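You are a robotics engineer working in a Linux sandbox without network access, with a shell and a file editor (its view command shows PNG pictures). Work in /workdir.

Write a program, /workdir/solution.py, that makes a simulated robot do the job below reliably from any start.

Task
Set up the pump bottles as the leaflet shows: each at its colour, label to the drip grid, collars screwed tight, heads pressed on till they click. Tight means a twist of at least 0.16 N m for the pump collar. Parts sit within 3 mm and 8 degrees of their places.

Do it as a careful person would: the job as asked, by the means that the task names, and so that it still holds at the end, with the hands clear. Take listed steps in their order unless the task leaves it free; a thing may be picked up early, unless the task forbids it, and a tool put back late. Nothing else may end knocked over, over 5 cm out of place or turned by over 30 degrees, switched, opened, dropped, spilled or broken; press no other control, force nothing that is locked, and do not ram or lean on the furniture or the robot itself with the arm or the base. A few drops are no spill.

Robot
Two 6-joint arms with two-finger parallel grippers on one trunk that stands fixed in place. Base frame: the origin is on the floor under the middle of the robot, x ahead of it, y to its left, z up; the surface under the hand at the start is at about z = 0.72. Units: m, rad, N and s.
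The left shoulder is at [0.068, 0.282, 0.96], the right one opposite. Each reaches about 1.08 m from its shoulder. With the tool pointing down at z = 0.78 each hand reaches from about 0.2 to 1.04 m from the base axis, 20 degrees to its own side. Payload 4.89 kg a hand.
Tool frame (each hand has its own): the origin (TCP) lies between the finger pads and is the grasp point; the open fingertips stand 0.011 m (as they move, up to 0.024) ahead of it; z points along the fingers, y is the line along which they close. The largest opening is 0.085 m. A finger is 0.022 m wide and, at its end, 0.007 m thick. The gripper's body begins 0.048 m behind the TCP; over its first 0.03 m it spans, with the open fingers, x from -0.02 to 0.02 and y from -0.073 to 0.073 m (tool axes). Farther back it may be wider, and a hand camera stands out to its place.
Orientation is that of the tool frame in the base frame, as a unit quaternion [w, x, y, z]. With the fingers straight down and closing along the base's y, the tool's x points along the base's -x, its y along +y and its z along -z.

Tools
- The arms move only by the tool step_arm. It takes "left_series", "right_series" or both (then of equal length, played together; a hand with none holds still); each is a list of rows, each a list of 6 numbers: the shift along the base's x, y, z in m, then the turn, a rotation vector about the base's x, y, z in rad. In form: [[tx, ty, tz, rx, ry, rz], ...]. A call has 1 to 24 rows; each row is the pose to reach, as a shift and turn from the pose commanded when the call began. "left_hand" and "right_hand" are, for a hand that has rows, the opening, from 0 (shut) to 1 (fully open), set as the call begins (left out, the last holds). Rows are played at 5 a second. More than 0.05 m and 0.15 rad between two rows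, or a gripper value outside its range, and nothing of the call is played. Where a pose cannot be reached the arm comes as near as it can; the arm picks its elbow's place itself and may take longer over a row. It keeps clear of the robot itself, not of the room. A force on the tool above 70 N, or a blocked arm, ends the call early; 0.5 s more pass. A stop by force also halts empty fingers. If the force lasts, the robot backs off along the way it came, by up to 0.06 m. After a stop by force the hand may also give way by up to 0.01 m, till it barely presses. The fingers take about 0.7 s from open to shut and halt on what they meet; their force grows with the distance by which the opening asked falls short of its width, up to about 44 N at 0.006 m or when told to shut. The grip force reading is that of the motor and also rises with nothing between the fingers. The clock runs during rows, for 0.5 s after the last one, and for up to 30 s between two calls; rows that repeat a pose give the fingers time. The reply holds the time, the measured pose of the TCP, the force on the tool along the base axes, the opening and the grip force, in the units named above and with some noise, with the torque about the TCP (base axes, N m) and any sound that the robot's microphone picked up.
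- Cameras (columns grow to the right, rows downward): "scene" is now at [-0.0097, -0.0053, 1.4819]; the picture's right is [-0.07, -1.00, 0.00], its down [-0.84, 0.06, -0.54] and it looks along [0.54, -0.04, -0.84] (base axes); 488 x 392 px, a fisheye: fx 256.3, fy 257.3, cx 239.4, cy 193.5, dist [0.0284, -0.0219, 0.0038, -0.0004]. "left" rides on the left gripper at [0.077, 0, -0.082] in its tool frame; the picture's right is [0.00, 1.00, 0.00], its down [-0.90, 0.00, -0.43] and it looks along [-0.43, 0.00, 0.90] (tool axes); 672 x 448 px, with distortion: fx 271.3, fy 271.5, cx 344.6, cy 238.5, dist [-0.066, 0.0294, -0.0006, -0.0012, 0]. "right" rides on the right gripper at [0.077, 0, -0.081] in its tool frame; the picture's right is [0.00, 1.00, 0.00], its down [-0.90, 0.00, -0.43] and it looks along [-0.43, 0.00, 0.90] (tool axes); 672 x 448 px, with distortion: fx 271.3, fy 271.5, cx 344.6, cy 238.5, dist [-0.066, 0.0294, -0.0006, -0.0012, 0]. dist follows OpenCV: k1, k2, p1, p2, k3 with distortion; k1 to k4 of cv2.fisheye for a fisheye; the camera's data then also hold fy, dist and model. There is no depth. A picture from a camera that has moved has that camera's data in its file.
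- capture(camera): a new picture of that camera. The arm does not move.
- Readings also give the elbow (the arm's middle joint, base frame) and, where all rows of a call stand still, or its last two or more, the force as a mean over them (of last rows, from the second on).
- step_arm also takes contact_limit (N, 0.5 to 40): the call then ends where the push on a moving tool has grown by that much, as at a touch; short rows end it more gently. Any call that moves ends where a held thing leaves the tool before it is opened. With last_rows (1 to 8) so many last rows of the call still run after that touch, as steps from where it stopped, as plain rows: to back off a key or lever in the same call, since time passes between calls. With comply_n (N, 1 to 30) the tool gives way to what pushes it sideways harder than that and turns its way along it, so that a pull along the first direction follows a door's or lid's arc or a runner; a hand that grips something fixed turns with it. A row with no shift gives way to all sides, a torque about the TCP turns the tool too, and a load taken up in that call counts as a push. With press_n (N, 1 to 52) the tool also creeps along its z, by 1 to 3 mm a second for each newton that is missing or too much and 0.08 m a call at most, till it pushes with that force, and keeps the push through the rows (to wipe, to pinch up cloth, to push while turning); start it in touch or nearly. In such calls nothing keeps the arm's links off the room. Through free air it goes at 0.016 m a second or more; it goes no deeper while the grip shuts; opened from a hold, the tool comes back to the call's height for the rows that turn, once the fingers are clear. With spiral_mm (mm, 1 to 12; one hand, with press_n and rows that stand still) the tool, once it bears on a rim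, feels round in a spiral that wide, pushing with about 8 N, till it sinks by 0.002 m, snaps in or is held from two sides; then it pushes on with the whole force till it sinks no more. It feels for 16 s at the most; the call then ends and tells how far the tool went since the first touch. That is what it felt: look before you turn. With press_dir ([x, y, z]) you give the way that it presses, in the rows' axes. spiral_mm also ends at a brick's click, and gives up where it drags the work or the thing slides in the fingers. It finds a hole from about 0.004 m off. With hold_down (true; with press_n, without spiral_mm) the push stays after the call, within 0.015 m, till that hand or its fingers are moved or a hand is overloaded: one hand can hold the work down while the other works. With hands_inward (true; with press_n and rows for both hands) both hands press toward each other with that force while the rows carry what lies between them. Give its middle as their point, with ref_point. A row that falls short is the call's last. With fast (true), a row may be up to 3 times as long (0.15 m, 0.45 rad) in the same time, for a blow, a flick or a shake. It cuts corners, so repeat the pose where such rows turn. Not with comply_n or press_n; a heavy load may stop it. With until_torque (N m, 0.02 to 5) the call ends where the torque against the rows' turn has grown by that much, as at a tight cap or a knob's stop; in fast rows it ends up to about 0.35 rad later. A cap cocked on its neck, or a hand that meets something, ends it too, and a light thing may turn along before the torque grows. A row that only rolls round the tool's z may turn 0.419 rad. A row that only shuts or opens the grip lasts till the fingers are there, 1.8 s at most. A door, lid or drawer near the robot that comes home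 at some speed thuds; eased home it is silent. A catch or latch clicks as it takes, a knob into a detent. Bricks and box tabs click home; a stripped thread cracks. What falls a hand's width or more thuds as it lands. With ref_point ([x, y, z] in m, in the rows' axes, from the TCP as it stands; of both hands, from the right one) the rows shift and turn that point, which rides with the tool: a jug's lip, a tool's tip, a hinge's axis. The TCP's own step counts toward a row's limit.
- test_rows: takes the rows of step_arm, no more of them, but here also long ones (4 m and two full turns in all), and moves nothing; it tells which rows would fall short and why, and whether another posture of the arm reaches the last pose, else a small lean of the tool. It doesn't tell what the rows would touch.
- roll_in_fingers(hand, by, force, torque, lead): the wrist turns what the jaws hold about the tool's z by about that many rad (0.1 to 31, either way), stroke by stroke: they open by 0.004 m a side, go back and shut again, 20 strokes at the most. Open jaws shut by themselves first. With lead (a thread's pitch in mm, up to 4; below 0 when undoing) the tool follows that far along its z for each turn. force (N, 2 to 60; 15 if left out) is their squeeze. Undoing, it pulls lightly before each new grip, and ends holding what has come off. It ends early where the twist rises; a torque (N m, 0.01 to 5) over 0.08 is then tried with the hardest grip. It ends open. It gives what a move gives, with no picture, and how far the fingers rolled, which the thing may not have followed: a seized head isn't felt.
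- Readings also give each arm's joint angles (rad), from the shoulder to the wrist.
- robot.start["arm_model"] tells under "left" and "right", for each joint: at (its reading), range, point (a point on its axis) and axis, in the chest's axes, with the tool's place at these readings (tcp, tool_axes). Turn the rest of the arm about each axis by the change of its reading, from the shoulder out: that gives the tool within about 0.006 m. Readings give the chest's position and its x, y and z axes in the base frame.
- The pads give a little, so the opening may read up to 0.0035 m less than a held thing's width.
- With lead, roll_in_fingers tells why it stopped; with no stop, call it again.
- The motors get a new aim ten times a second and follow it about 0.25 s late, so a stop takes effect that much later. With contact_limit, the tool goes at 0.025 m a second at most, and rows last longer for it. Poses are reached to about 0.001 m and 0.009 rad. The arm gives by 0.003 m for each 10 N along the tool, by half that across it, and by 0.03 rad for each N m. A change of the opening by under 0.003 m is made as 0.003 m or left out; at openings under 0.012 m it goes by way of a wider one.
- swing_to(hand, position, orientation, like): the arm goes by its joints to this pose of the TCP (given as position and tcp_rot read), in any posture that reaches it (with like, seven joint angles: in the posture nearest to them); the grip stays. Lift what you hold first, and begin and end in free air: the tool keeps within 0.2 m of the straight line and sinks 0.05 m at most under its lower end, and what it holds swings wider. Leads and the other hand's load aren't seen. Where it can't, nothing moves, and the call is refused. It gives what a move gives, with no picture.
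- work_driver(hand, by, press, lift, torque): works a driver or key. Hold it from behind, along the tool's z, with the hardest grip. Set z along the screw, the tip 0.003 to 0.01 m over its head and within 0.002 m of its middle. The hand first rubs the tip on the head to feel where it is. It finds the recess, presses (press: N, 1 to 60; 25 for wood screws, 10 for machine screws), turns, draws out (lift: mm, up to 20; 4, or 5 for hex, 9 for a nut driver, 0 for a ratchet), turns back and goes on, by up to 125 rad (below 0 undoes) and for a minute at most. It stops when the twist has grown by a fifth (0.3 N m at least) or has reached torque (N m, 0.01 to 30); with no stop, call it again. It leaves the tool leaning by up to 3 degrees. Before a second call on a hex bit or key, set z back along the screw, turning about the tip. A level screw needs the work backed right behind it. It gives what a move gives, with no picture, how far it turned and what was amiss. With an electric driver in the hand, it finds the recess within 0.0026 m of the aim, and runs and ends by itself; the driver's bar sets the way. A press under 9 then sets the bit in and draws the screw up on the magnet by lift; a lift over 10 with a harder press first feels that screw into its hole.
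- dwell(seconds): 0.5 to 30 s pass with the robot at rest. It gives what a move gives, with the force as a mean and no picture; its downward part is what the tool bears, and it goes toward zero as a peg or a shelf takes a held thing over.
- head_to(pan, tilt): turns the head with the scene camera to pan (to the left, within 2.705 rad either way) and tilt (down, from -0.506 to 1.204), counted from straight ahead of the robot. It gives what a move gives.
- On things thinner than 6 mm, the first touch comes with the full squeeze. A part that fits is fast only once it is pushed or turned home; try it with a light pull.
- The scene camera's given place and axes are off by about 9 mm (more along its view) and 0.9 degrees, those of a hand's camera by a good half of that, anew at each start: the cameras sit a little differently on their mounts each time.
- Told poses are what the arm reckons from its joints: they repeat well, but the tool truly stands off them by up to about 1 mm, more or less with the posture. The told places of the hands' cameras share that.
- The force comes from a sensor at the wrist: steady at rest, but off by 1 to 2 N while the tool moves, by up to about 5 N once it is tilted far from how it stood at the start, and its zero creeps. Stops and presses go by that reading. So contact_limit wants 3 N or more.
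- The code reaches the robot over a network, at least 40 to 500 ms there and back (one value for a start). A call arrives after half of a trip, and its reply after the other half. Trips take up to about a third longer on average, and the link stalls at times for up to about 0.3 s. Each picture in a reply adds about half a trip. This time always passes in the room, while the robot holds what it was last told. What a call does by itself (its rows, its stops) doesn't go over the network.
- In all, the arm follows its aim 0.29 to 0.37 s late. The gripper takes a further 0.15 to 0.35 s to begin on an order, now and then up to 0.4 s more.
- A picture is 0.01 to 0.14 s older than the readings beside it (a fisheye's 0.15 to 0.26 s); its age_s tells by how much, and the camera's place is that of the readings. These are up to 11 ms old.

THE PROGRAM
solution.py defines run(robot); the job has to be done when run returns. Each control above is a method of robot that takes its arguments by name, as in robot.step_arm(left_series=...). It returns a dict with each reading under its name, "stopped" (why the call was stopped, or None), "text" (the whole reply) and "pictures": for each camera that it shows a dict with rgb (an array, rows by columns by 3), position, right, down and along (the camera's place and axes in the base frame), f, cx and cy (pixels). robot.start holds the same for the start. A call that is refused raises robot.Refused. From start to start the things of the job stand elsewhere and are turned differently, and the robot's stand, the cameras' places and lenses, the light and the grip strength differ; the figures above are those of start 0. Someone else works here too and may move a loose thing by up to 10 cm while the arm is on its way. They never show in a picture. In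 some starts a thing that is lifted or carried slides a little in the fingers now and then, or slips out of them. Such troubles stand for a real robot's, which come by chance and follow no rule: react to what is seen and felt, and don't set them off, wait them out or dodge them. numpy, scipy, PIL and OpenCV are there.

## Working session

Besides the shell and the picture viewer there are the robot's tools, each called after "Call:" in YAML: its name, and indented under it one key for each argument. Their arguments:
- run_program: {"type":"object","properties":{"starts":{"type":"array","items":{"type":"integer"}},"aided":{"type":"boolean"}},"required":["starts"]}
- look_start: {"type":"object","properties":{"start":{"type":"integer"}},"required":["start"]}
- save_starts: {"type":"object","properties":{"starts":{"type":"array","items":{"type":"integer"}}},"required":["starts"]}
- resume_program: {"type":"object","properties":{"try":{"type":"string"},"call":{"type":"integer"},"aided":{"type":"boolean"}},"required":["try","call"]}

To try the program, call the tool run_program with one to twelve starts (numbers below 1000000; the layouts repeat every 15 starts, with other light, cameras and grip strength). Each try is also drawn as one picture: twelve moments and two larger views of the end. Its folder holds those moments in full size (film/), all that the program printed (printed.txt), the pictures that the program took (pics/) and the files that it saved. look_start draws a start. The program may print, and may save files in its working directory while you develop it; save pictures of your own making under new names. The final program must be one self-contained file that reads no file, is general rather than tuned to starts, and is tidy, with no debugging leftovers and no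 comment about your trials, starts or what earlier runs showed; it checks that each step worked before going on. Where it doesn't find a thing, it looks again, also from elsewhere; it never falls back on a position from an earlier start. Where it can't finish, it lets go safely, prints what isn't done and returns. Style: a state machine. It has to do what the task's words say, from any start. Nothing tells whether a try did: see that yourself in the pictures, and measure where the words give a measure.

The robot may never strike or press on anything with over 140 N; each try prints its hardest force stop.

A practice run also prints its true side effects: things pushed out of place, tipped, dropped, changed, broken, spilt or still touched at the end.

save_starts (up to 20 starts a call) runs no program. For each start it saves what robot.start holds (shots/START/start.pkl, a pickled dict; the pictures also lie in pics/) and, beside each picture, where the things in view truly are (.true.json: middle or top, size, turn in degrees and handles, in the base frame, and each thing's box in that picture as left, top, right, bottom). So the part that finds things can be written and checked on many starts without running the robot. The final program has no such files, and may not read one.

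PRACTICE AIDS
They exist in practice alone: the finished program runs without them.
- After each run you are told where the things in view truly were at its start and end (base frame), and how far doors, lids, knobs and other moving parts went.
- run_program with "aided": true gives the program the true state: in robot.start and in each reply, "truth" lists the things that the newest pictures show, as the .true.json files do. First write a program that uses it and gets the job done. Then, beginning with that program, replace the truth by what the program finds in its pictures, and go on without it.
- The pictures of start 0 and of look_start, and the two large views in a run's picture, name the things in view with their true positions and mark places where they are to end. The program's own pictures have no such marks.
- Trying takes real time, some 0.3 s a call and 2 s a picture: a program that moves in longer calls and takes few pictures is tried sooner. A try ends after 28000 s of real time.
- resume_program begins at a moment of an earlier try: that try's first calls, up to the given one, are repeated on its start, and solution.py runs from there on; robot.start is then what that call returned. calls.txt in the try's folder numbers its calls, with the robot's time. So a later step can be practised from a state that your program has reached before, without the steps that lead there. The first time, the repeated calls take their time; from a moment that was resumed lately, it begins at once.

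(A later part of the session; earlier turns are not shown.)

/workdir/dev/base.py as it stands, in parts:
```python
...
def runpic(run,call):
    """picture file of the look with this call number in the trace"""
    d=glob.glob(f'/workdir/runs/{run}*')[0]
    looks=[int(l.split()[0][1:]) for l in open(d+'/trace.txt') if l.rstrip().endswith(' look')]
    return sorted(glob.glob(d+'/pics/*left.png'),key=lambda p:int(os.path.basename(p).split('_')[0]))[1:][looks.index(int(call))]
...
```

Call:
run_program:
  starts: [15,16,17,18,19,20,21,22,23,24]

```text
start 15: the program ran to its end; ended at 339 s after 131 calls; force stops 0; side effects: none; picture: runs/068_start15/film.png
truly, at the start (base frame, m): bamboo bottle stand middle [0.717, 0.12, 0.74], turned -105.0 degrees; teal bottle middle [1.03, 0.301, 0.781], turned -129.0 degrees; pump insert middle [0.604, -0.129, 0.786], turned -134.0 degrees; orange bottle middle [0.984, 0.244, 0.781], turned -129.0 degrees; pump insert middle [0.559, -0.176, 0.786], turned -134.0 degrees; purple bottle middle [1.075, 0.357, 0.781], turned -129.0 degrees; pump insert middle [0.513, -0.222, 0.786], turned -134.0 degrees; drip grid middle [0.936, 0.376, 0.731], turned -129.0 degrees; pump collar middle [0.542, -0.064, 0.732], turned -134.0 degrees; pump head middle [0.485, -0.009, 0.733], turned -134.0 degrees; pump collar middle [0.509, -0.116, 0.732], turned 106.0 degrees; pump head middle [0.437, -0.057, 0.733], turned -134.0 degrees; pump collar middle [0.447, -0.162, 0.732], turned -134.0 degrees; pump head middle [0.39, -0.106, 0.733], turned -134.0 degrees; pump parts tray middle [0.498, -0.116, 0.766], turned -134.0 degrees; pump bottle leaflet middle [0.92, -0.138, 0.853], turned -135.0 degrees
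truly, at the end (base frame, m): bamboo bottle stand middle [0.717, 0.12, 0.74], turned -105.0 degrees; teal bottle middle [1.03, 0.301, 0.781], turned -129.0 degrees; pump insert middle [0.604, -0.129, 0.786], turned -134.0 degrees; orange bottle middle [0.984, 0.244, 0.781], turned -129.0 degrees; pump insert middle [0.559, -0.176, 0.786], turned -134.0 degrees; purple bottle middle [1.075, 0.357, 0.781], turned -129.0 degrees; pump insert middle [0.513, -0.222, 0.786], turned -134.0 degrees; drip grid middle [0.676, 0.132, 0.739], turned -105.0 degrees; pump collar middle [0.542, -0.064, 0.732], turned -134.0 degrees; pump head middle [0.485, -0.009, 0.733], turned -134.0 degrees; pump collar middle [0.509, -0.116, 0.732], turned 106.0 degrees; pump head middle [0.437, -0.057, 0.733], turned -134.0 degrees; pump collar middle [0.447, -0.162, 0.732], turned -134.0 degrees; pump head middle [0.39, -0.106, 0.733], turned -134.0 degrees
Interrupted in CARRY: forced drop
ABANDONED drip grid in its frame
The pump bottles are set up.

start 16: the program ran to its end; ended at 241 s after 89 calls; force stops 0; side effects: none; picture: runs/068_start16/film.png
truly, at the start (base frame, m): bamboo bottle stand middle [0.684, 0.075, 0.74], turned -117.0 degrees; teal bottle middle [0.966, 0.251, 0.781], turned -134.0 degrees; pump insert middle [0.603, -0.136, 0.786], turned -135.0 degrees; orange bottle middle [0.916, 0.199, 0.781], turned -134.0 degrees; pump insert middle [0.557, -0.182, 0.786], turned -135.0 degrees; purple bottle middle [1.016, 0.304, 0.781], turned -134.0 degrees; pump insert middle [0.511, -0.228, 0.786], turned -135.0 degrees; drip grid middle [0.905, 0.334, 0.731], turned 44.0 degrees; pump collar middle [0.542, -0.071, 0.732], turned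 -135.0 degrees; pump head middle [0.485, -0.014, 0.733], turned -135.0 degrees; pump collar middle [0.494, -0.119, 0.732], turned -135.0 degrees; pump head middle [0.437, -0.062, 0.733], turned -135.0 degrees; pump collar middle [0.445, -0.167, 0.732], turned -135.0 degrees; pump head middle [0.389, -0.111, 0.733], turned -135.0 degrees; pump parts tray middle [0.497, -0.122, 0.766], turned -135.0 degrees; pump bottle leaflet middle [0.954, -0.131, 0.853], turned -128.0 degrees
truly, at the end (base frame, m): bamboo bottle stand middle [0.684, 0.075, 0.74], turned -117.0 degrees; teal bottle middle [0.966, 0.251, 0.781], turned -134.0 degrees; pump insert middle [0.603, -0.136, 0.786], turned -135.0 degrees; orange bottle middle [0.916, 0.199, 0.781], turned -134.0 degrees; pump insert middle [0.557, -0.182, 0.786], turned -135.0 degrees; purple bottle middle [1.016, 0.304, 0.781], turned -134.0 degrees; pump insert middle [0.511, -0.228, 0.786], turned -135.0 degrees; drip grid middle [0.646, 0.095, 0.739], turned 62.0 degrees; pump collar middle [0.542, -0.071, 0.732], turned -135.0 degrees; pump head middle [0.497, -0.015, 0.733], turned -177.0 degrees; pump collar middle [0.498, -0.119, 0.732], turned -134.0 degrees; pump head middle [0.437, -0.062, 0.733], turned -135.0 degrees; pump collar middle [0.445, -0.167, 0.732], turned -135.0 degrees; pump head middle [0.389, -0.111, 0.733], turned -135.0 degrees; pump parts tray middle [0.497, -0.122, 0.766], turned -135.0 degrees
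Interrupted in CARRY: forced drop
The pump bottles are set up.

start 17: the program ran to its end; ended at 141 s after 60 calls; force stops 0; side effects: none; picture: runs/068_start17/film.png
truly, at the start (base frame, m): bamboo bottle stand middle [0.734, 0.083, 0.74], turned -115.0 degrees; teal bottle middle [1.036, 0.274, 0.781], turned -139.0 degrees; pump insert middle [0.604, -0.139, 0.786], turned -137.0 degrees; orange bottle middle [0.981, 0.227, 0.781], turned -139.0 degrees; pump insert middle [0.556, -0.183, 0.786], turned -137.0 degrees; purple bottle middle [1.091, 0.322, 0.781], turned -139.0 degrees; pump insert middle [0.509, -0.228, 0.786], turned -137.0 degrees; drip grid middle [0.957, 0.365, 0.731], turned -139.0 degrees; pump collar middle [0.545, -0.071, 0.732], turned -137.0 degrees; pump head middle [0.491, -0.013, 0.733], turned -137.0 degrees; pump collar middle [0.557, -0.124, 0.732], turned 130.0 degrees; pump head middle [0.441, -0.059, 0.733], turned -137.0 degrees; pump collar middle [0.445, -0.164, 0.732], turned -137.0 degrees; pump head middle [0.391, -0.105, 0.733], turned -137.0 degrees; pump parts tray middle [0.499, -0.121, 0.766], turned -137.0 degrees; pump bottle leaflet middle [0.963, -0.143, 0.853], turned -138.0 degrees
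truly, at the end (base frame, m): bamboo bottle stand middle [0.734, 0.083, 0.74], turned -115.0 degrees; teal bottle middle [1.036, 0.274, 0.781], turned -139.0 degrees; pump insert middle [0.604, -0.139, 0.786], turned -137.0 degrees; orange bottle middle [0.981, 0.227, 0.781], turned -139.0 degrees; pump insert middle [0.556, -0.183, 0.786], turned -137.0 degrees; purple bottle middle [1.091, 0.322, 0.781], turned -139.0 degrees; pump insert middle [0.509, -0.228, 0.786], turned -137.0 degrees; drip grid middle [0.696, 0.101, 0.739], turned -115.0 degrees; pump collar middle [0.545, -0.071, 0.732], turned -137.0 degrees; pump head middle [0.491, -0.013, 0.733], turned -137.0 degrees; pump collar middle [0.557, -0.124, 0.732], turned 130.0 degrees; pump head middle [0.441, -0.059, 0.733], turned -137.0 degrees; pump collar middle [0.445, -0.164, 0.732], turned -137.0 degrees; pump head middle [0.391, -0.105, 0.733], turned -137.0 degrees
Interrupted in CARRY: forced drop
The pump bottles are set up.

start 18: the program did not end by itself; ended at 20313 s after 4939 calls; force stops 0; side effects: none; picture: runs/068_start18/film.png
truly, at the start (base frame, m): bamboo bottle stand middle [0.767, 0.151, 0.74], turned -136.0 degrees; teal bottle middle [1.069, 0.353, 0.781], turned -134.0 degrees; pump insert middle [0.674, -0.061, 0.786], turned -132.0 degrees; orange bottle middle [1.018, 0.3, 0.781], turned -134.0 degrees; pump insert middle [0.631, -0.11, 0.786], turned -132.0 degrees; purple bottle middle [1.119, 0.405, 0.781], turned -134.0 degrees; pump insert middle [0.588, -0.158, 0.786], turned -132.0 degrees; drip grid middle [0.982, 0.436, 0.731], turned -134.0 degrees; pump collar middle [0.609, 0.001, 0.732], turned -132.0 degrees; pump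 head middle [0.55, 0.054, 0.733], turned -132.0 degrees; pump collar middle [0.565, -0.029, 0.732], turned -21.0 degrees; pump head middle [0.504, 0.003, 0.733], turned -132.0 degrees; pump collar middle [0.519, -0.101, 0.732], turned -132.0 degrees; pump parts tray middle [0.568, -0.053, 0.766], turned -132.0 degrees
truly, at the end (base frame, m): bamboo bottle stand middle [0.767, 0.151, 0.74], turned -136.0 degrees; teal bottle middle [1.069, 0.353, 0.781], turned -134.0 degrees; pump insert middle [0.674, -0.061, 0.786], turned -132.0 degrees; orange bottle middle [1.018, 0.3, 0.781], turned -134.0 degrees; pump insert middle [0.631, -0.11, 0.786], turned -132.0 degrees; purple bottle middle [1.119, 0.405, 0.781], turned -134.0 degrees; pump insert middle [0.588, -0.158, 0.786], turned -132.0 degrees; drip grid middle [0.488, -0.035, 0.738], turned 158.0 degrees; pump collar middle [0.602, 0.006, 0.732], turned -133.0 degrees; pump head middle [0.55, 0.054, 0.733], turned -132.0 degrees; pump collar middle [0.565, -0.029, 0.732], turned -21.0 degrees; pump head middle [0.505, 0.003, 0.733], turned -132.0 degrees; pump collar middle [0.519, -0.101, 0.732], turned -132.0 degrees; pump head middle [0.433, -0.059, 0.732], turned -29.0 degrees
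Interrupted in CARRY: forced drop
Interrupted in CARRY: stopped in row 9 (left hand): the held thing left the tool; the commanded pose is now the measured one
ABANDONED drip grid in its frame
ABANDONED drip grid in its frame
No way to take the drip grid where it is.
ABANDONED drip grid in its frame
ABANDONED drip grid in its frame
ABANDONED drip grid in its frame
ABANDONED drip grid in its frame
ABANDONED drip grid in its frame
ABANDONED drip grid in its frame
ABANDONED drip grid in its frame
ABANDONED drip grid in its frame
ABANDONED drip grid in its frame
ABANDONED drip grid in its frame
ABANDONED drip grid in its frame
ABANDONED drip grid in its frame
ABANDONED drip grid in its frame
ABANDONED drip grid in its frame
ABANDONED drip grid in its frame
ABANDONED drip grid in its frame
ABANDONED drip grid in its frame
ABANDONED drip grid in its frame
ABANDONED drip grid in its frame
No way to take the drip grid where it is.
ABANDONED drip grid in its frame
ABANDONED drip grid in its frame
ABANDONED drip grid in its frame
ABANDONED drip grid in its frame
ABANDONED drip grid in its frame
ABANDONED drip grid in its frame
ABANDONED drip grid in its frame
ABANDONED drip grid in its frame
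ABANDONED drip grid in its frame
ABANDONED drip grid in its frame

start 19: the program did not end by itself; ended at 21507 s after 5946 calls; force stops 0; side effects: none; picture: runs/068_start19/film.png
truly, at the start (base frame, m): bamboo bottle stand middle [0.706, 0.196, 0.74], turned -118.0 degrees; teal bottle middle [0.953, 0.365, 0.781], turned -130.0 degrees; pump insert middle [0.565, -0.034, 0.786], turned -137.0 degrees; orange bottle middle [0.907, 0.309, 0.781], turned -130.0 degrees; pump insert middle [0.517, -0.079, 0.786], turned -137.0 degrees; purple bottle middle [1.0, 0.421, 0.781], turned -130.0 degrees; pump insert middle [0.47, -0.123, 0.786], turned -137.0 degrees; drip grid middle [0.861, 0.442, 0.731], turned -130.0 degrees; pump collar middle [0.506, 0.034, 0.732], turned -137.0 degrees; pump head middle [0.452, 0.092, 0.733], turned -137.0 degrees; pump collar middle [0.456, -0.012, 0.732], turned -137.0 degrees; pump head middle [0.402, 0.046, 0.733], turned -137.0 degrees; pump collar middle [0.406, -0.059, 0.732], turned -137.0 degrees; pump head middle [0.352, 0.0, 0.733], turned -137.0 degrees; pump parts tray middle [0.46, -0.016, 0.766], turned -137.0 degrees; pump bottle leaflet middle [0.868, -0.035, 0.853], turned -139.0 degrees
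truly, at the end (base frame, m): bamboo bottle stand middle [0.706, 0.196, 0.74], turned -118.0 degrees; teal bottle middle [0.953, 0.365, 0.781], turned -130.0 degrees; pump insert middle [0.565, -0.034, 0.786], turned -137.0 degrees; orange bottle middle [0.907, 0.309, 0.781], turned -130.0 degrees; pump insert middle [0.517, -0.079, 0.786], turned -137.0 degrees; purple bottle middle [1.0, 0.421, 0.781], turned -130.0 degrees; pump insert middle [0.47, -0.123, 0.786], turned -137.0 degrees; drip grid middle [0.432, 0.016, 0.748], turned 86.0 degrees; pump collar middle [0.506, 0.034, 0.732], turned -137.0 degrees; pump head middle [0.453, 0.092, 0.733], turned -137.0 degrees; pump collar middle [0.456, -0.012, 0.732], turned -137.0 degrees; pump head middle [0.402, 0.046, 0.733], turned -137.0 degrees; pump collar middle [0.406, -0.059, 0.732], turned -137.0 degrees; pump head middle [0.352, 0.0, 0.733], turned -137.0 degrees
Interrupted in CARRY: forced drop
ABANDONED drip grid in its frame
ABANDONED drip grid in its frame
ABANDONED drip grid in its frame
ABANDONED drip grid in its frame
ABANDONED drip grid in its frame
ABANDONED drip grid in its frame
ABANDONED drip grid in its frame
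ABANDONED drip grid in its frame
ABANDONED drip grid in its frame
ABANDONED drip grid in its frame
ABANDONED drip grid in its frame
No way to take the drip grid where it is.
ABANDONED drip grid in its frame
ABANDONED drip grid in its frame
ABANDONED drip grid in its frame
ABANDONED drip grid in its frame
ABANDONED drip grid in its frame
ABANDONED drip grid in its frame
ABANDONED drip grid in its frame
ABANDONED drip grid in its frame
ABANDONED drip grid in its frame
ABANDONED drip grid in its frame
ABANDONED drip grid in its frame
No way to take the drip grid where it is.
ABANDONED drip grid in its frame
No way to take the drip grid where it is.
ABANDONED drip grid in its frame
ABANDONED drip grid in its frame
ABANDONED drip grid in its frame
ABANDONED drip grid in its frame
ABANDONED drip grid in its frame
ABANDONED drip grid in its frame
ABANDONED drip grid in its frame
ABANDONED drip grid in its frame
ABANDONED drip grid in its frame
ABANDONED drip grid in its frame
ABANDONED drip grid in its frame
ABANDONED drip grid in its frame
No way to take the drip grid where it is.
ABANDONED drip grid in its frame
ABANDONED drip grid in its frame
ABANDONED drip grid in its frame
No way to take the drip grid where it is.
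ABANDONED drip grid in its frame

start 20: the program ran to its end; ended at 193 s after 66 calls; force stops 0; side effects: none; picture: runs/068_start20/film.png
truly, at the start (base frame, m): bamboo bottle stand middle [0.704, 0.101, 0.74], turned -143.0 degrees; teal bottle middle [0.963, 0.247, 0.781], turned -140.0 degrees; pump insert middle [0.599, -0.129, 0.786], turned -133.0 degrees; orange bottle middle [0.908, 0.2, 0.781], turned -140.0 degrees; pump insert middle [0.555, -0.177, 0.786], turned -133.0 degrees; purple bottle middle [1.019, 0.294, 0.781], turned -140.0 degrees; pump insert middle [0.51, -0.224, 0.786], turned -133.0 degrees; drip grid middle [0.902, 0.334, 0.731], turned -104.0 degrees; pump collar middle [0.534, -0.066, 0.732], turned -133.0 degrees; pump head middle [0.476, -0.012, 0.733], turned -133.0 degrees; pump collar middle [0.488, -0.116, 0.732], turned -133.0 degrees; pump head middle [0.43, -0.062, 0.733], turned -133.0 degrees; pump collar middle [0.442, -0.166, 0.732], turned -133.0 degrees; pump head middle [0.384, -0.112, 0.733], turned -133.0 degrees; pump parts tray middle [0.492, -0.119, 0.766], turned -133.0 degrees; empty bottle tray middle [0.924, 0.293, 0.728], turned -140.0 degrees
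truly, at the end (base frame, m): bamboo bottle stand middle [0.704, 0.101, 0.74], turned -143.0 degrees; teal bottle middle [0.963, 0.247, 0.781], turned -140.0 degrees; pump insert middle [0.599, -0.129, 0.786], turned -133.0 degrees; orange bottle middle [0.908, 0.2, 0.781], turned -140.0 degrees; pump insert middle [0.555, -0.177, 0.786], turned -133.0 degrees; purple bottle middle [1.019, 0.294, 0.781], turned -140.0 degrees; pump insert middle [0.51, -0.224, 0.786], turned -133.0 degrees; drip grid middle [0.678, 0.136, 0.739], turned -143.0 degrees; pump collar middle [0.534, -0.066, 0.732], turned -133.0 degrees; pump head middle [0.476, -0.012, 0.733], turned -133.0 degrees; pump collar middle [0.488, -0.116, 0.732], turned -133.0 degrees; pump head middle [0.43, -0.062, 0.733], turned -133.0 degrees; pump collar middle [0.442, -0.166, 0.732], turned -133.0 degrees; pump head middle [0.384, -0.112, 0.733], turned -133.0 degrees; pump bottle leaflet middle [0.963, -0.073, 0.853], turned -136.0 degrees
Interrupted in CARRY: forced drop
The pump bottles are set up.

start 21: the program ran to its end; ended at 315 s after 100 calls; force stops 0; side effects: none; picture: runs/068_start21/film.png
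truly, at the start (base frame, m): bamboo bottle stand middle [0.724, 0.122, 0.74], turned -122.0 degrees; teal bottle middle [0.976, 0.267, 0.781], turned -138.0 degrees; pump insert middle [0.6, -0.131, 0.786], turned -133.0 degrees; orange bottle middle [0.921, 0.219, 0.781], turned -138.0 degrees; pump insert middle [0.556, -0.179, 0.786], turned -133.0 degrees; purple bottle middle [1.03, 0.316, 0.781], turned -138.0 degrees; pump insert middle [0.512, -0.227, 0.786], turned -133.0 degrees; drip grid middle [0.896, 0.357, 0.731], turned -138.0 degrees; pump collar middle [0.536, -0.068, 0.732], turned -133.0 degrees; pump head middle [0.477, -0.014, 0.733], turned -133.0 degrees; pump collar middle [0.49, -0.118, 0.732], turned -133.0 degrees; pump head middle [0.431, -0.064, 0.733], turned -133.0 degrees; pump collar middle [0.444, -0.168, 0.732], turned -133.0 degrees; pump head middle [0.385, -0.115, 0.733], turned -133.0 degrees; pump parts tray middle [0.493, -0.122, 0.766], turned -133.0 degrees
truly, at the end (base frame, m): bamboo bottle stand middle [0.724, 0.122, 0.74], turned -122.0 degrees; teal bottle middle [0.976, 0.267, 0.781], turned -138.0 degrees; pump insert middle [0.6, -0.131, 0.786], turned -133.0 degrees; orange bottle middle [0.921, 0.219, 0.781], turned -138.0 degrees; pump insert middle [0.556, -0.179, 0.786], turned -133.0 degrees; purple bottle middle [1.03, 0.316, 0.781], turned -138.0 degrees; pump insert middle [0.512, -0.227, 0.786], turned -133.0 degrees; drip grid middle [0.687, 0.145, 0.739], turned -122.0 degrees; pump collar middle [0.529, -0.065, 0.732], turned -133.0 degrees; pump head middle [0.481, -0.021, 0.733], turned -107.0 degrees; pump collar middle [0.49, -0.118, 0.732], turned -133.0 degrees; pump head middle [0.416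, -0.079, 0.732], turned -25.0 degrees; pump collar middle [0.444, -0.168, 0.732], turned -133.0 degrees; pump head middle [0.389, -0.118, 0.733], turned -132.0 degrees
Interrupted in CARRY: forced drop
The pump bottles are set up.

start 22: the program ran to its end; ended at 224 s after 71 calls; force stops 0; side effects: none; picture: runs/068_start22/film.png
truly, at the start (base frame, m): bamboo bottle stand middle [0.769, 0.066, 0.74], turned -127.0 degrees; teal bottle middle [1.027, 0.215, 0.781], turned -136.0 degrees; pump insert middle [0.64, -0.168, 0.786], turned -131.0 degrees; orange bottle middle [0.974, 0.164, 0.781], turned -136.0 degrees; pump insert middle [0.598, -0.217, 0.786], turned -131.0 degrees; purple bottle middle [1.079, 0.265, 0.781], turned -136.0 degrees; pump insert middle [0.555, -0.266, 0.786], turned -131.0 degrees; drip grid middle [0.943, 0.301, 0.731], turned -136.0 degrees; pump collar middle [0.575, -0.106, 0.732], turned -131.0 degrees; pump head middle [0.515, -0.054, 0.733], turned -131.0 degrees; pump collar middle [0.53, -0.157, 0.732], turned -131.0 degrees; pump head middle [0.47, -0.105, 0.733], turned -131.0 degrees; pump collar middle [0.485, -0.209, 0.732], turned -131.0 degrees; pump head middle [0.425, -0.156, 0.733], turned -131.0 degrees; pump parts tray middle [0.534, -0.161, 0.766], turned -131.0 degrees
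truly, at the end (base frame, m): bamboo bottle stand middle [0.769, 0.066, 0.74], turned -127.0 degrees; teal bottle middle [1.027, 0.215, 0.781], turned -136.0 degrees; pump insert middle [0.64, -0.168, 0.786], turned -131.0 degrees; orange bottle middle [0.974, 0.164, 0.781], turned -136.0 degrees; pump insert middle [0.598, -0.217, 0.786], turned -131.0 degrees; purple bottle middle [1.079, 0.265, 0.781], turned -136.0 degrees; pump insert middle [0.555, -0.266, 0.786], turned -131.0 degrees; drip grid middle [0.735, 0.093, 0.739], turned -127.0 degrees; pump collar middle [0.575, -0.106, 0.732], turned -131.0 degrees; pump head middle [0.515, -0.054, 0.733], turned -131.0 degrees; pump collar middle [0.53, -0.157, 0.732], turned -131.0 degrees; pump head middle [0.47, -0.105, 0.733], turned -131.0 degrees; pump collar middle [0.485, -0.209, 0.732], turned -131.0 degrees; pump head middle [0.425, -0.156, 0.733], turned -131.0 degrees; pump bottle leaflet middle [0.986, -0.138, 0.853], turned -130.0 degrees
Interrupted in CARRY: forced drop
The pump bottles are set up.

start 23: the program ran to its end; ended at 191 s after 66 calls; force stops 0; side effects: none; picture: runs/068_start23/film.png
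truly, at the start (base frame, m): bamboo bottle stand middle [0.669, 0.125, 0.74], turned -101.0 degrees; teal bottle middle [0.995, 0.269, 0.781], turned -129.0 degrees; pump insert middle [0.6, -0.139, 0.786], turned -137.0 degrees; orange bottle middle [0.949, 0.212, 0.781], turned -129.0 degrees; pump insert middle [0.552, -0.183, 0.786], turned -137.0 degrees; purple bottle middle [1.04, 0.325, 0.781], turned -129.0 degrees; pump insert middle [0.504, -0.227, 0.786], turned -137.0 degrees; drip grid middle [0.901, 0.344, 0.731], turned -129.0 degrees; pump collar middle [0.541, -0.07, 0.732], turned -137.0 degrees; pump head middle [0.486, -0.012, 0.733], turned -137.0 degrees; pump collar middle [0.514, -0.129, 0.732], turned -79.0 degrees; pump head middle [0.437, -0.058, 0.733], turned -137.0 degrees; pump collar middle [0.441, -0.163, 0.732], turned -137.0 degrees; pump head middle [0.387, -0.105, 0.733], turned -137.0 degrees; pump parts tray middle [0.494, -0.12, 0.766], turned -137.0 degrees; pump bottle leaflet middle [0.954, -0.082, 0.853], turned -131.0 degrees
truly, at the end (base frame, m): bamboo bottle stand middle [0.669, 0.125, 0.74], turned -101.0 degrees; teal bottle middle [0.995, 0.269, 0.781], turned -129.0 degrees; pump insert middle [0.6, -0.139, 0.786], turned -137.0 degrees; orange bottle middle [0.949, 0.212, 0.781], turned -129.0 degrees; pump insert middle [0.552, -0.183, 0.786], turned -137.0 degrees; purple bottle middle [1.04, 0.325, 0.781], turned -129.0 degrees; pump insert middle [0.504, -0.227, 0.786], turned -137.0 degrees; drip grid middle [0.627, 0.133, 0.739], turned -101.0 degrees; pump collar middle [0.541, -0.07, 0.732], turned -137.0 degrees; pump head middle [0.486, -0.012, 0.733], turned -137.0 degrees; pump collar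 middle [0.514, -0.129, 0.732], turned -79.0 degrees; pump head middle [0.437, -0.058, 0.733], turned -137.0 degrees; pump collar middle [0.441, -0.163, 0.732], turned -137.0 degrees; pump head middle [0.387, -0.105, 0.733], turned -137.0 degrees; pump parts tray middle [0.494, -0.12, 0.766], turned -137.0 degrees
Interrupted in CARRY: forced drop
The pump bottles are set up.

start 24: the program ran to its end; ended at 194 s after 66 calls; force stops 0; side effects: none; picture: runs/068_start24/film.png
truly, at the start (base frame, m): bamboo bottle stand middle [0.733, 0.03, 0.74], turned -141.0 degrees; teal bottle middle [1.032, 0.231, 0.781], turned -138.0 degrees; pump insert middle [0.639, -0.172, 0.786], turned -135.0 degrees; orange bottle middle [0.978, 0.183, 0.781], turned -138.0 degrees; pump insert middle [0.593, -0.218, 0.786], turned -135.0 degrees; purple bottle middle [1.086, 0.28, 0.781], turned -138.0 degrees; pump insert middle [0.547, -0.264, 0.786], turned -135.0 degrees; drip grid middle [0.952, 0.321, 0.731], turned -138.0 degrees; pump collar middle [0.577, -0.106, 0.732], turned -135.0 degrees; pump head middle [0.521, -0.05, 0.733], turned -135.0 degrees; pump collar middle [0.529, -0.154, 0.732], turned -135.0 degrees; pump head middle [0.473, -0.098, 0.733], turned -135.0 degrees; pump collar middle [0.481, -0.202, 0.732], turned -135.0 degrees; pump head middle [0.425, -0.146, 0.733], turned -135.0 degrees; pump parts tray middle [0.532, -0.158, 0.766], turned -135.0 degrees; empty bottle tray middle [0.992, 0.276, 0.728], turned -138.0 degrees
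truly, at the end (base frame, m): bamboo bottle stand middle [0.733, 0.03, 0.74], turned -141.0 degrees; teal bottle middle [1.032, 0.231, 0.781], turned -138.0 degrees; pump insert middle [0.639, -0.172, 0.786], turned -135.0 degrees; orange bottle middle [0.978, 0.183, 0.781], turned -138.0 degrees; pump insert middle [0.593, -0.218, 0.786], turned -135.0 degrees; purple bottle middle [1.086, 0.28, 0.781], turned -138.0 degrees; pump insert middle [0.547, -0.264, 0.786], turned -135.0 degrees; drip grid middle [0.706, 0.063, 0.739], turned -141.0 degrees; pump collar middle [0.577, -0.106, 0.732], turned -135.0 degrees; pump head middle [0.521, -0.05, 0.733], turned -135.0 degrees; pump collar middle [0.529, -0.154, 0.732], turned -135.0 degrees; pump head middle [0.473, -0.098, 0.733], turned -135.0 degrees; pump collar middle [0.481, -0.202, 0.732], turned -135.0 degrees; pump head middle [0.425, -0.146, 0.733], turned -135.0 degrees; pump bottle leaflet middle [0.994, -0.132, 0.853], turned -140.0 degrees; pump parts tray middle [0.532, -0.158, 0.766], turned -135.0 degrees
Interrupted in CARRY: forced drop
The pump bottles are set up.
```

```bash
cd /workdir && for s in 18 19 15; do echo == $s; sed -n '/^CHOOSE 1/,$p' runs/068_start$s/trace.txt | grep -v ' look$' | grep -E '^[A-Z]|plan|layby|tumbled|find GRID|load|exam|thud|sweep' | cut -c1-190 | sed -n '1,/ABANDONED/p' | head -90; grep -A12 -m1 ABANDONED runs/068_start$s/trace.txt | grep -E '^[A-Z]' ; done; du -sh runs/068_start18 runs/068_start19; df -h /workdir | tail -1
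```

```text
== 18
CHOOSE 1 
APPROACH 1 drip grid in its frame
    plan 0.1s [981.9 434.3 724.8] y45.8 l0.0 heading 46 tilt 10 stretch 0.782 roll 0.66 cost 1.2 w 36.0
    find GRID 0.5s [981.9 434.5 724.4] y45.9 l0.0 n300 s0.92
GRASP 1 drip grid in its frame
CARRY 1 drip grid in its frame
  #30 t77 r4 o=45  [816.2 263.9 893.6] j0.84 F [1.0, 1.0, -0.5] Tz -0.02 o45.0 heard: thud
DROPPED at row 5 of 15
RECOVER 1 drip grid in its frame
LOOK_AROUND 1 drip grid in its frame
    find GRID 2.9s 
    tumbled GRID 19.1s [877.7 325.5 734.5] y44.7 l2.4 n889 s0.84
CHOOSE 2 drip grid in its frame
APPROACH 2 drip grid in its frame
LOOK_AROUND 2 drip grid in its frame
    find GRID 1.9s 
    tumbled GRID 9.2s [877.5 325.2 734.6] y-135.3 l3.5 n900 s0.87
CHOOSE 3 drip grid in its frame
APPROACH 3 drip grid in its frame
    plan 0.1s [877.5 325.2 734.6] y-135.3 l3.5 heading 45 tilt 4 stretch 0.696 roll 0.73 cost 0.7 w 36.0
GRASP 2 drip grid in its frame
CARRY 2 drip grid in its frame
RECOVER 2 drip grid in its frame
LOOK_AROUND 3 drip grid in its frame
    find GRID 0.9s 
    tumbled GRID 9.2s 
CHOOSE 4 drip grid in its frame
SURVEY 2 drip grid in its frame
TAKE_STOCK 2 drip grid in its frame
    find GRID 2.6s 
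    find GRID 2.5s 
    tumbled GRID 28.8s [738.  307.9 734.3] y-157.2 l176.1 n326 s0.93
CHOOSE 5 drip grid in its frame
APPROACH 4 drip grid in its frame
LOOK_AROUND 4 drip grid in its frame
    find GRID 1.0s 
    tumbled GRID 5.3s [739.9 306.1 735.3] y-148.5 l161.6 n246 s0.87
CHOOSE 6 drip grid in its frame
APPROACH 5 drip grid in its frame
    plan 0.2s [739.9 306.1 735.3] y-148.5 l161.6 heading -149 tilt -43 stretch 0.475 roll -2.53 cost 5.3 w 36.2
GRASP 3 drip grid in its frame
APPROACH 6 drip grid in its frame
LOOK_AROUND 5 drip grid in its frame
    find GRID 1.0s 
    tumbled GRID 8.2s 
CHOOSE 7 drip grid in its frame
SURVEY 3 drip grid in its frame
TAKE_STOCK 3 drip grid in its frame
    find GRID 2.8s 
    find GRID 2.8s 
    tumbled GRID 20.2s 
CHOOSE 8 drip grid in its frame
SURVEY 4 drip grid in its frame
TAKE_STOCK 4 drip grid in its frame
    find GRID 2.7s 
    find GRID 2.9s 
    tumbled GRID 23.2s [738.1 307.8 734.2] y82.7 l179.2 n233 s0.86
CHOOSE 9 drip grid in its frame
APPROACH 7 drip grid in its frame
LOOK_AROUND 6 drip grid in its frame
    find GRID 1.0s 
    tumbled GRID 10.0s [737.5 306.8 735. ] y-150.8 l172.3 n245 s0.79
CHOOSE 10 drip grid in its frame
APPROACH 8 drip grid in its frame
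    plan 0.2s [737.5 306.8 735. ] y-150.8 l172.3 heading -149 tilt -51 stretch 0.445 roll -2.58 cost 4.4 w 36.2
GRASP 4 drip grid in its frame
CARRY 3 drip grid in its frame
SET_DOWN 1 drip grid in its frame
    layby 0.1s [533.5 -24.  724.2] y0.0 l0.0 heading 0 tilt 70 stretch 0.446 roll 0.35
    load GRID d [-2.6 -0.3  3.9] [-0.1 -1.4  0.1] n 65 firm 0.40 best 0.88
CHOOSE 11 drip grid in its frame
APPROACH 9 drip grid in its frame
    plan 0.1s [533.5 -24.  724.2] y0.0 l0.0 heading -0 tilt -0 stretch 0.536 roll 0.55 cost 0.5 w 36.0
    find GRID 0.3s 
LOOK_AROUND 7 drip grid in its frame
    find GRID 1.4s 
    tumbled GRID 11.7s 
CHOOSE 12 drip grid in its frame
SURVEY 5 drip grid in its frame
TAKE_STOCK 5 drip grid in its frame
    find GRID 2.8s 
    find GRID 2.8s 
    tumbled GRID 28.1s 
GIVE_UP 0 drip grid in its frame
ABANDONED drip grid in its frame
ABANDONED drip grid in its frame
SURVEY 1 drip grid in its frame
== 19
CHOOSE 1 
APPROACH 1 drip grid in its frame
    plan 0.1s [860.1 442.  724.3] y49.9 l0.0 heading 50 tilt -0 stretch 0.690 roll 0.68 cost 0.7 w 36.0
    find GRID 0.5s [860.8 441.9 724.3] y-130.0 l0.0 n298 s0.99
GRASP 1 drip grid in its frame
CARRY 1 drip grid in its frame
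  #30 t70 r4 o=45  [715.6 272.4 892.8] j1.05 F [-0.4, -0.2, 0.6] Tz -0.01 o44.8 heard: thud
DROPPED at row 5 of 14
RECOVER 1 drip grid in its frame
LOOK_AROUND 1 drip grid in its frame
    find GRID 1.5s 
    tumbled GRID 14.0s [764.7 346.3 753.7] y-130.6 l89.6 n649 s0.80
CHOOSE 2 drip grid in its frame
APPROACH 2 drip grid in its frame
LOOK_AROUND 2 drip grid in its frame
    find GRID 1.0s 
    tumbled GRID 13.6s [767.6 349.7 753.7] y-130.6 l89.6 n672 s0.85
CHOOSE 3 drip grid in its frame
APPROACH 3 drip grid in its frame
    plan 0.2s [767.6 349.7 753.7] y-130.6 l89.6 heading 49 tilt 0 stretch 0.597 roll 0.77 cost 0.8 w 13.8
GRASP 2 drip grid in its frame
CARRY 2 drip grid in its frame
SET_DOWN 1 drip grid in its frame
    layby 0.2s [428.6  16.7 723.6] y90.0 l0.0 heading -90 tilt -40 stretch 0.353 roll -0.91
    load GRID d [-0.2 -0.1 -1.6] [-0.   0.5 -0. ] n 61 firm 0.87 best 0.98
CHOOSE 4 drip grid in its frame
APPROACH 4 drip grid in its frame
    plan 0.1s [428.6  16.7 723.6] y90.0 l0.0 heading -90 tilt -0 stretch 0.431 roll -0.99 cost 1.0 w 36.0
    find GRID 0.5s 
LOOK_AROUND 3 drip grid in its frame
    find GRID 1.4s 
    tumbled GRID 7.5s 
CHOOSE 5 drip grid in its frame
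SURVEY 2 drip grid in its frame
TAKE_STOCK 2 drip grid in its frame
    find GRID 3.9s [431.3  -2.5 724.1] y85.6 l0.0 n628 s0.57
CHOOSE 6 drip grid in its frame
APPROACH 5 drip grid in its frame
    plan 0.1s [431.3  -2.5 724.1] y85.6 l0.0 heading -94 tilt -0 stretch 0.448 roll -1.04 cost 1.0 w 36.0
    find GRID 0.5s 
LOOK_AROUND 4 drip grid in its frame
    find GRID 1.5s 
    tumbled GRID 8.0s 
CHOOSE 7 drip grid in its frame
SURVEY 3 drip grid in its frame
TAKE_STOCK 3 drip grid in its frame
    find GRID 4.4s 
    find GRID 4.2s 
    tumbled GRID 15.9s 
CHOOSE 8 drip grid in its frame
SURVEY 4 drip grid in its frame
TAKE_STOCK 4 drip grid in its frame
    find GRID 3.8s 
    find GRID 3.8s 
    tumbled GRID 27.1s 
CHOOSE 9 drip grid in its frame
SURVEY 5 drip grid in its frame
TAKE_STOCK 5 drip grid in its frame
    find GRID 3.5s 
    find GRID 3.4s 
    tumbled GRID 30.2s 
CHOOSE 10 drip grid in its frame
SURVEY 6 drip grid in its frame
TAKE_STOCK 6 drip grid in its frame
    find GRID 3.9s 
    find GRID 3.8s 
    tumbled GRID 14.9s 
CHOOSE 11 drip grid in its frame
SURVEY 7 drip grid in its frame
TAKE_STOCK 7 drip grid in its frame
    find GRID 3.5s [4.337e+02 2.000e-01 7.241e+02] y87.7 l0.0 n600 s0.56
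CHOOSE 12 drip grid in its frame
APPROACH 6 drip grid in its frame
    plan 0.1s [4.337e+02 2.000e-01 7.241e+02] y87.7 l0.0 heading -92 tilt -0 stretch 0.447 roll -1.01 cost 1.0 w 36.0
    find GRID 0.4s 
LOOK_AROUND 5 drip grid in its frame
    find GRID 1.5s 
    tumbled GRID 8.4s 
GIVE_UP 0 drip grid in its frame
ABANDONED drip grid in its frame
ABANDONED drip grid in its frame
SURVEY 1 drip grid in its frame
== 15
CHOOSE 1 
APPROACH 1 drip grid in its frame
    plan 0.1s [935.4 375.1 724.4] y51.1 l0.0 heading 51 tilt -0 stretch 0.767 roll 0.79 cost 0.8 w 36.0
    find GRID 0.5s [935.4 375.  724.8] y51.1 l0.0 n298 s1.00
GRASP 1 drip grid in its frame
CARRY 1 drip grid in its frame
  #30 t79 r4 o=45  [674.9 131.  892.6] j1.54 F [0.5, -0.6, 0.0] Tz 0.02 o44.8 heard: thud
DROPPED at row 10 of 15
RECOVER 1 drip grid in its frame
VERIFY 1 drip grid in its frame
    exam GRID d [-0.  -0.1  5.6] [-0.   0.  -2.6] n 300 s 0.57
APPROACH 2 drip grid in its frame
    plan 0.2s [674.3 131.7 737.3] y-108.1 l0.0 heading 72 tilt -0 stretch 0.567 roll 1.50 cost 7.8 w 36.0
    find GRID 0.9s [673.9 130.9 737.4] y-105.7 l0.0 n298 s0.60
GRASP 2 drip grid in its frame
APPROACH 3 drip grid in its frame
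    plan 0.2s [673.9 130.9 737.4] y-105.7 l0.0 heading 74 tilt -0 stretch 0.567 roll 1.54 cost 7.1 w 36.0
    find GRID 1.0s [674.2 130.5 737.4] y-105.8 l0.0 n298 s0.60
GRASP 3 drip grid in its frame
APPROACH 4 drip grid in its frame
    plan 0.2s [674.2 130.5 737.4] y-105.8 l0.0 heading 74 tilt -0 stretch 0.568 roll 1.54 cost 7.9 w 36.0
    find GRID 1.1s [676.7 139.6 737.5] y-105.8 l0.0 n303 s0.60
APPROACH 5 drip grid in its frame
    plan 0.2s [676.7 139.6 737.5] y-105.8 l0.0 heading 74 tilt -0 stretch 0.566 roll 1.52 cost 7.8 w 36.0
    find GRID 0.7s [676.7 139.9 737.5] y-105.9 l0.0 n298 s0.57
GRASP 4 drip grid in its frame
APPROACH 6 drip grid in its frame
    plan 0.2s [676.7 139.9 737.5] y-105.9 l0.0 heading 74 tilt -0 stretch 0.566 roll 1.52 cost 7.6 w 36.0
    find GRID 0.7s [676.6 139.7 737.5] y-105.7 l0.0 n298 s0.62
GRASP 5 drip grid in its frame
APPROACH 7 drip grid in its frame
    plan 0.2s [676.6 139.7 737.5] y-105.7 l0.0 heading 74 tilt -0 stretch 0.566 roll 1.52 cost 7.5 w 36.0
    find GRID 0.8s [676.7 139.7 737.5] y-105.8 l0.0 n298 s0.59
GRASP 6 drip grid in its frame
APPROACH 8 drip grid in its frame
    plan 0.2s [676.7 139.7 737.5] y-105.8 l0.0 heading 74 tilt -0 stretch 0.566 roll 1.52 cost 7.7 w 36.0
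    find GRID 1.2s [674.4 130.7 737.4] y-105.7 l0.0 n298 s0.61
APPROACH 9 drip grid in its frame
    plan 0.2s [674.4 130.7 737.4] y-105.7 l0.0 heading 74 tilt -0 stretch 0.568 roll 1.54 cost 8.1 w 36.0
    find GRID 1.3s [676.7 139.7 737.5] y-106.0 l0.0 n303 s0.60
APPROACH 10 drip grid in its frame
    plan 0.2s [676.7 139.7 737.5] y-106.0 l0.0 heading 74 tilt -0 stretch 0.566 roll 1.52 cost 7.8 w 36.0
    find GRID 0.7s [676.6 139.7 737.6] y-106.1 l0.0 n298 s0.58
GRASP 7 drip grid in its frame
APPROACH 11 drip grid in its frame
    plan 0.2s [676.6 139.7 737.6] y-106.1 l0.0 heading 74 tilt -0 stretch 0.566 roll 1.52 cost 7.6 w 36.0
    find GRID 1.1s [674.5 130.7 737.5] y-105.7 l0.0 n298 s0.60
APPROACH 12 drip grid in its frame
    plan 0.2s [674.5 130.7 737.5] y-105.7 l0.0 heading 74 tilt -0 stretch 0.568 roll 1.54 cost 8.1 w 36.0
    find GRID 1.1s [674.1 130.4 737.6] y-105.9 l0.0 n298 s0.64
GRASP 8 drip grid in its frame
GIVE_UP 0 drip grid in its frame
ABANDONED drip grid in its frame
ABANDONED drip grid in its frame
SURVEY 1 drip grid in its frame
1.1G	runs/068_start18
1.3G	runs/068_start19
/dev/vda        252G   11G   72G  13% /
```

```bash
cd /workdir && rm -rf runs/068_start18/pics runs/068_start19/pics && sed -n '/^RECOVER 1/,$p' runs/068_start15/trace.txt | cut -c1-170 | head -48; echo ...; sed -n '/^ABANDONED/,$p' runs/068_start15/trace.txt | grep -E '^[A-Z]|plan|tumbled|find GRID|exam|fit GRID|load' | cut -c1-170; grep -n ' capture' runs/068_start15/calls.txt | sed -n 12,18p
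```

```text
RECOVER 1 drip grid in its frame
  #32 t82 r3   [674.9 131.1 892.5] j1.54 F [0.5, -0.5, -0.1] Tz 0.01 o0.0 
VERIFY 1 drip grid in its frame
  #33 t84 r3   [674.4 131.6 932.4] j1.54 F [0.2, -0.3, -0.1] Tz -0.02 o0.0 
  #34 t90 r19 o=85  [673.6 131.6 886.6] j-0.02 F [0.4, -0.3, 0.0] Tz 0.00 o85.2 
  #35 look
    fit STAND+0 d [ 0.2  0.2 -0.1] [ 0.  0. -0.] n 569 s 0.87
    exam GRID d [-0.  -0.1  5.6] [-0.   0.  -2.6] n 300 s 0.57
APPROACH 2 drip grid in its frame
    plan 0.2s [674.3 131.7 737.3] y-108.1 l0.0 heading 72 tilt -0 stretch 0.567 roll 1.50 cost 7.8 w 36.0
  #36 t96 r19 o=45  [673.6 131.6 886.6] j1.49 F [0.2, -0.1, -0.1] Tz 0.02 o45.2 
  #37 look
    find GRID 0.9s [673.9 130.9 737.4] y-105.7 l0.0 n298 s0.60
GRASP 2 drip grid in its frame
  #38 t102 r14  conta=5 [674.8 131.6 797.2] j1.54 F [0.1, -0.5, 0.1] Tz 0.00 o45.2 
  #39 look
    fit GRID d [ 0.3 -0.6  0.7] [ 0.  -0.  -0.9] n 298 s 0.48
    fit GRID d [ 0.1 -0.2  0.5] [-0.   0.  -0.5] n 596 s 0.55
  #40 t104 r4   [674.6 131.3 837.1] j1.54 F [0.2, 0.0, -0.3] Tz 0.01 o45.2 
APPROACH 3 drip grid in its frame
    plan 0.2s [673.9 130.9 737.4] y-105.7 l0.0 heading 74 tilt -0 stretch 0.567 roll 1.54 cost 7.1 w 36.0
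  #41 t106 r6 o=45  [674.5 130.1 886.1] j1.54 F [0.3, -0.2, 0.0] Tz 0.00 o45.2 
  #42 look
    find GRID 1.0s [674.2 130.5 737.4] y-105.8 l0.0 n298 s0.60
GRASP 3 drip grid in its frame
  #43 t113 r14  conta=5 [675.  130.1 797.7] j1.54 F [0.3, -0.7, 0.3] Tz 0.01 o45.2 
  #44 look
    fit GRID d [ 0.  -0.6  0.7] [ 0.  -0.  -0.9] n 298 s 0.47
    fit GRID d [ 0.  -0.2  0.4] [-0.  -0.  -0.5] n 596 s 0.51
  #45 t115 r4   [675.1 130.1 837.4] j1.54 F [0.7, -0.2, -0.1] Tz -0.01 o45.2 
APPROACH 4 drip grid in its frame
    plan 0.2s [674.2 130.5 737.4] y-105.8 l0.0 heading 74 tilt -0 stretch 0.568 roll 1.54 cost 7.9 w 36.0
  #46 t117 r6 o=45  [674.5 130.1 885.9] j1.53 F [-0.1, -0.6, -0.4] Tz 0.00 o45.2 
  #47 look
    find GRID 1.1s [676.7 139.6 737.5] y-105.8 l0.0 n303 s0.60
APPROACH 5 drip grid in its frame
    plan 0.2s [676.7 139.6 737.5] y-105.8 l0.0 heading 74 tilt -0 stretch 0.566 roll 1.52 cost 7.8 w 36.0
  #48 t121 r5 o=45  [677.  140.  886.2] j1.52 F [0.2, -0.5, 0.0] Tz 0.02 o45.2 
  #49 look
    find GRID 0.7s [676.7 139.9 737.5] y-105.9 l0.0 n298 s0.57
GRASP 4 drip grid in its frame
  #50 t126 r14  conta=5 [676.9 139.6 797.6] j1.52 F [0.6, -0.5, 0.3] Tz 0.00 o45.2 
  #51 look
    fit GRID d [-0.1 -0.9  0.6] [-0.   0.  -0.6] n 298 s 0.48
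    fit GRID d [ 0.  -0.2 -0.1] [-0.  -0.  -0.1] n 596 s 0.50
  #52 t129 r4   [677.1 139.5 837.4] j1.52 F [0.2, -0.2, 0.1] Tz 0.00 o45.2 
APPROACH 6 drip grid in its frame
    plan 0.2s [676.7 139.9 737.5] y-105.9 l0.0 heading 74 tilt -0 stretch 0.566 roll 1.52 cost 7.6 w 36.0
...
ABANDONED drip grid in its frame
SURVEY 1 drip grid in its frame
CALIBRATE 1 drip grid in its frame
TAKE_STOCK 1 drip grid in its frame
    find GRID 7.9s [687.6 144.6 720.2] y67.7 l0.0 n721 s0.59
CHOOSE 1 drip grid in its frame
APPROACH 1 drip grid in its frame
    plan 2.7s [687.6 144.6 720.2] y67.7 l0.0 heading 68 tilt 40 stretch 0.608 roll 1.73 cost 36.3 w 36.0
    find GRID 1.4s [704.5 193.7 720. ] y62.6 l0.0 n206 s0.63
APPROACH 2 drip grid in its frame
    plan 1.4s [704.5 193.7 720. ] y-117.4 l0.0 heading 63 tilt -0 stretch 0.586 roll 1.13 cost 17.1 w 36.0
    find GRID 0.4s 
LOOK_AROUND 1 drip grid in its frame
    find GRID 3.3s 
    tumbled GRID 13.9s [692.3 159.4 736.5] y68.0 l0.2 n900 s0.89
CHOOSE 2 drip grid in its frame
APPROACH 3 drip grid in its frame
    plan 1.2s [692.3 159.4 736.5] y68.0 l0.2 heading 68 tilt -0 stretch 0.578 roll 1.49 cost 27.0 w 36.0
GRASP 1 drip grid in its frame
    fit GRID d [ 0.  -1.1  0.9] [-0.   0.   0.1] n 300 s 0.95
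    fit GRID d [ 0.1 -1.   0.8] [-0.1 -0.3  0.1] n 300 s 0.96
    fit GRID d [ 0.2 -0.1  0.1] [0. 0. 0.] n 1200 s 0.90
    fit GRID d [ 0.2 -0.1  0. ] [ 0.2 -0.5  0. ] n 1200 s 0.91
CARRY 1 drip grid in its frame
    load GRID d [-0.2  0.5 -0.6] [-0.1 -0.4 -0.4] n 216 firm 0.88 best 0.93
SEAT 1 drip grid in its frame
    load GRID d [ 0.   0.2 -0. ] [-0.  -0.   0.4] n 217 firm 0.86 best 0.87
VERIFY 1 drip grid in its frame
    exam GRID d [0.1 0.1 1.3] [-0.   0.   0.3] n 270 s 0.90
CHOOSE 1 drip grid in its frame
INSPECT 1 drip grid in its frame
    exam GRID d [ 0.1 -0.   1. ] [-0.   0.   0.2] n 270 s 0.87
25:25 68.4 s capture
35:35 89.9 s capture
37:37 95.9 s capture
39:39 102.1 s capture
42:42 106.6 s capture
44:44 112.9 s capture
47:47 117.3 s capture
```

```bash
cd /workdir && python3 - <<'E'
exec(open('dev/base.py').read())
L=[int(l.split()[0][1:]) for l in open('runs/068_start15/trace.txt') if l.rstrip().endswith(' look')]
c=[x for x in L if x>31][:3]; print(c)
ims=[cv2.resize(cv2.imread(runpic('068_start15',x))[60:420,100:600],None,fx=1.3,fy=1.3) for x in c[:1]+c[2:3]]
cv2.imwrite('dev/g15.png',np.hstack(ims))
E
```

```text
[35, 37, 39]
```

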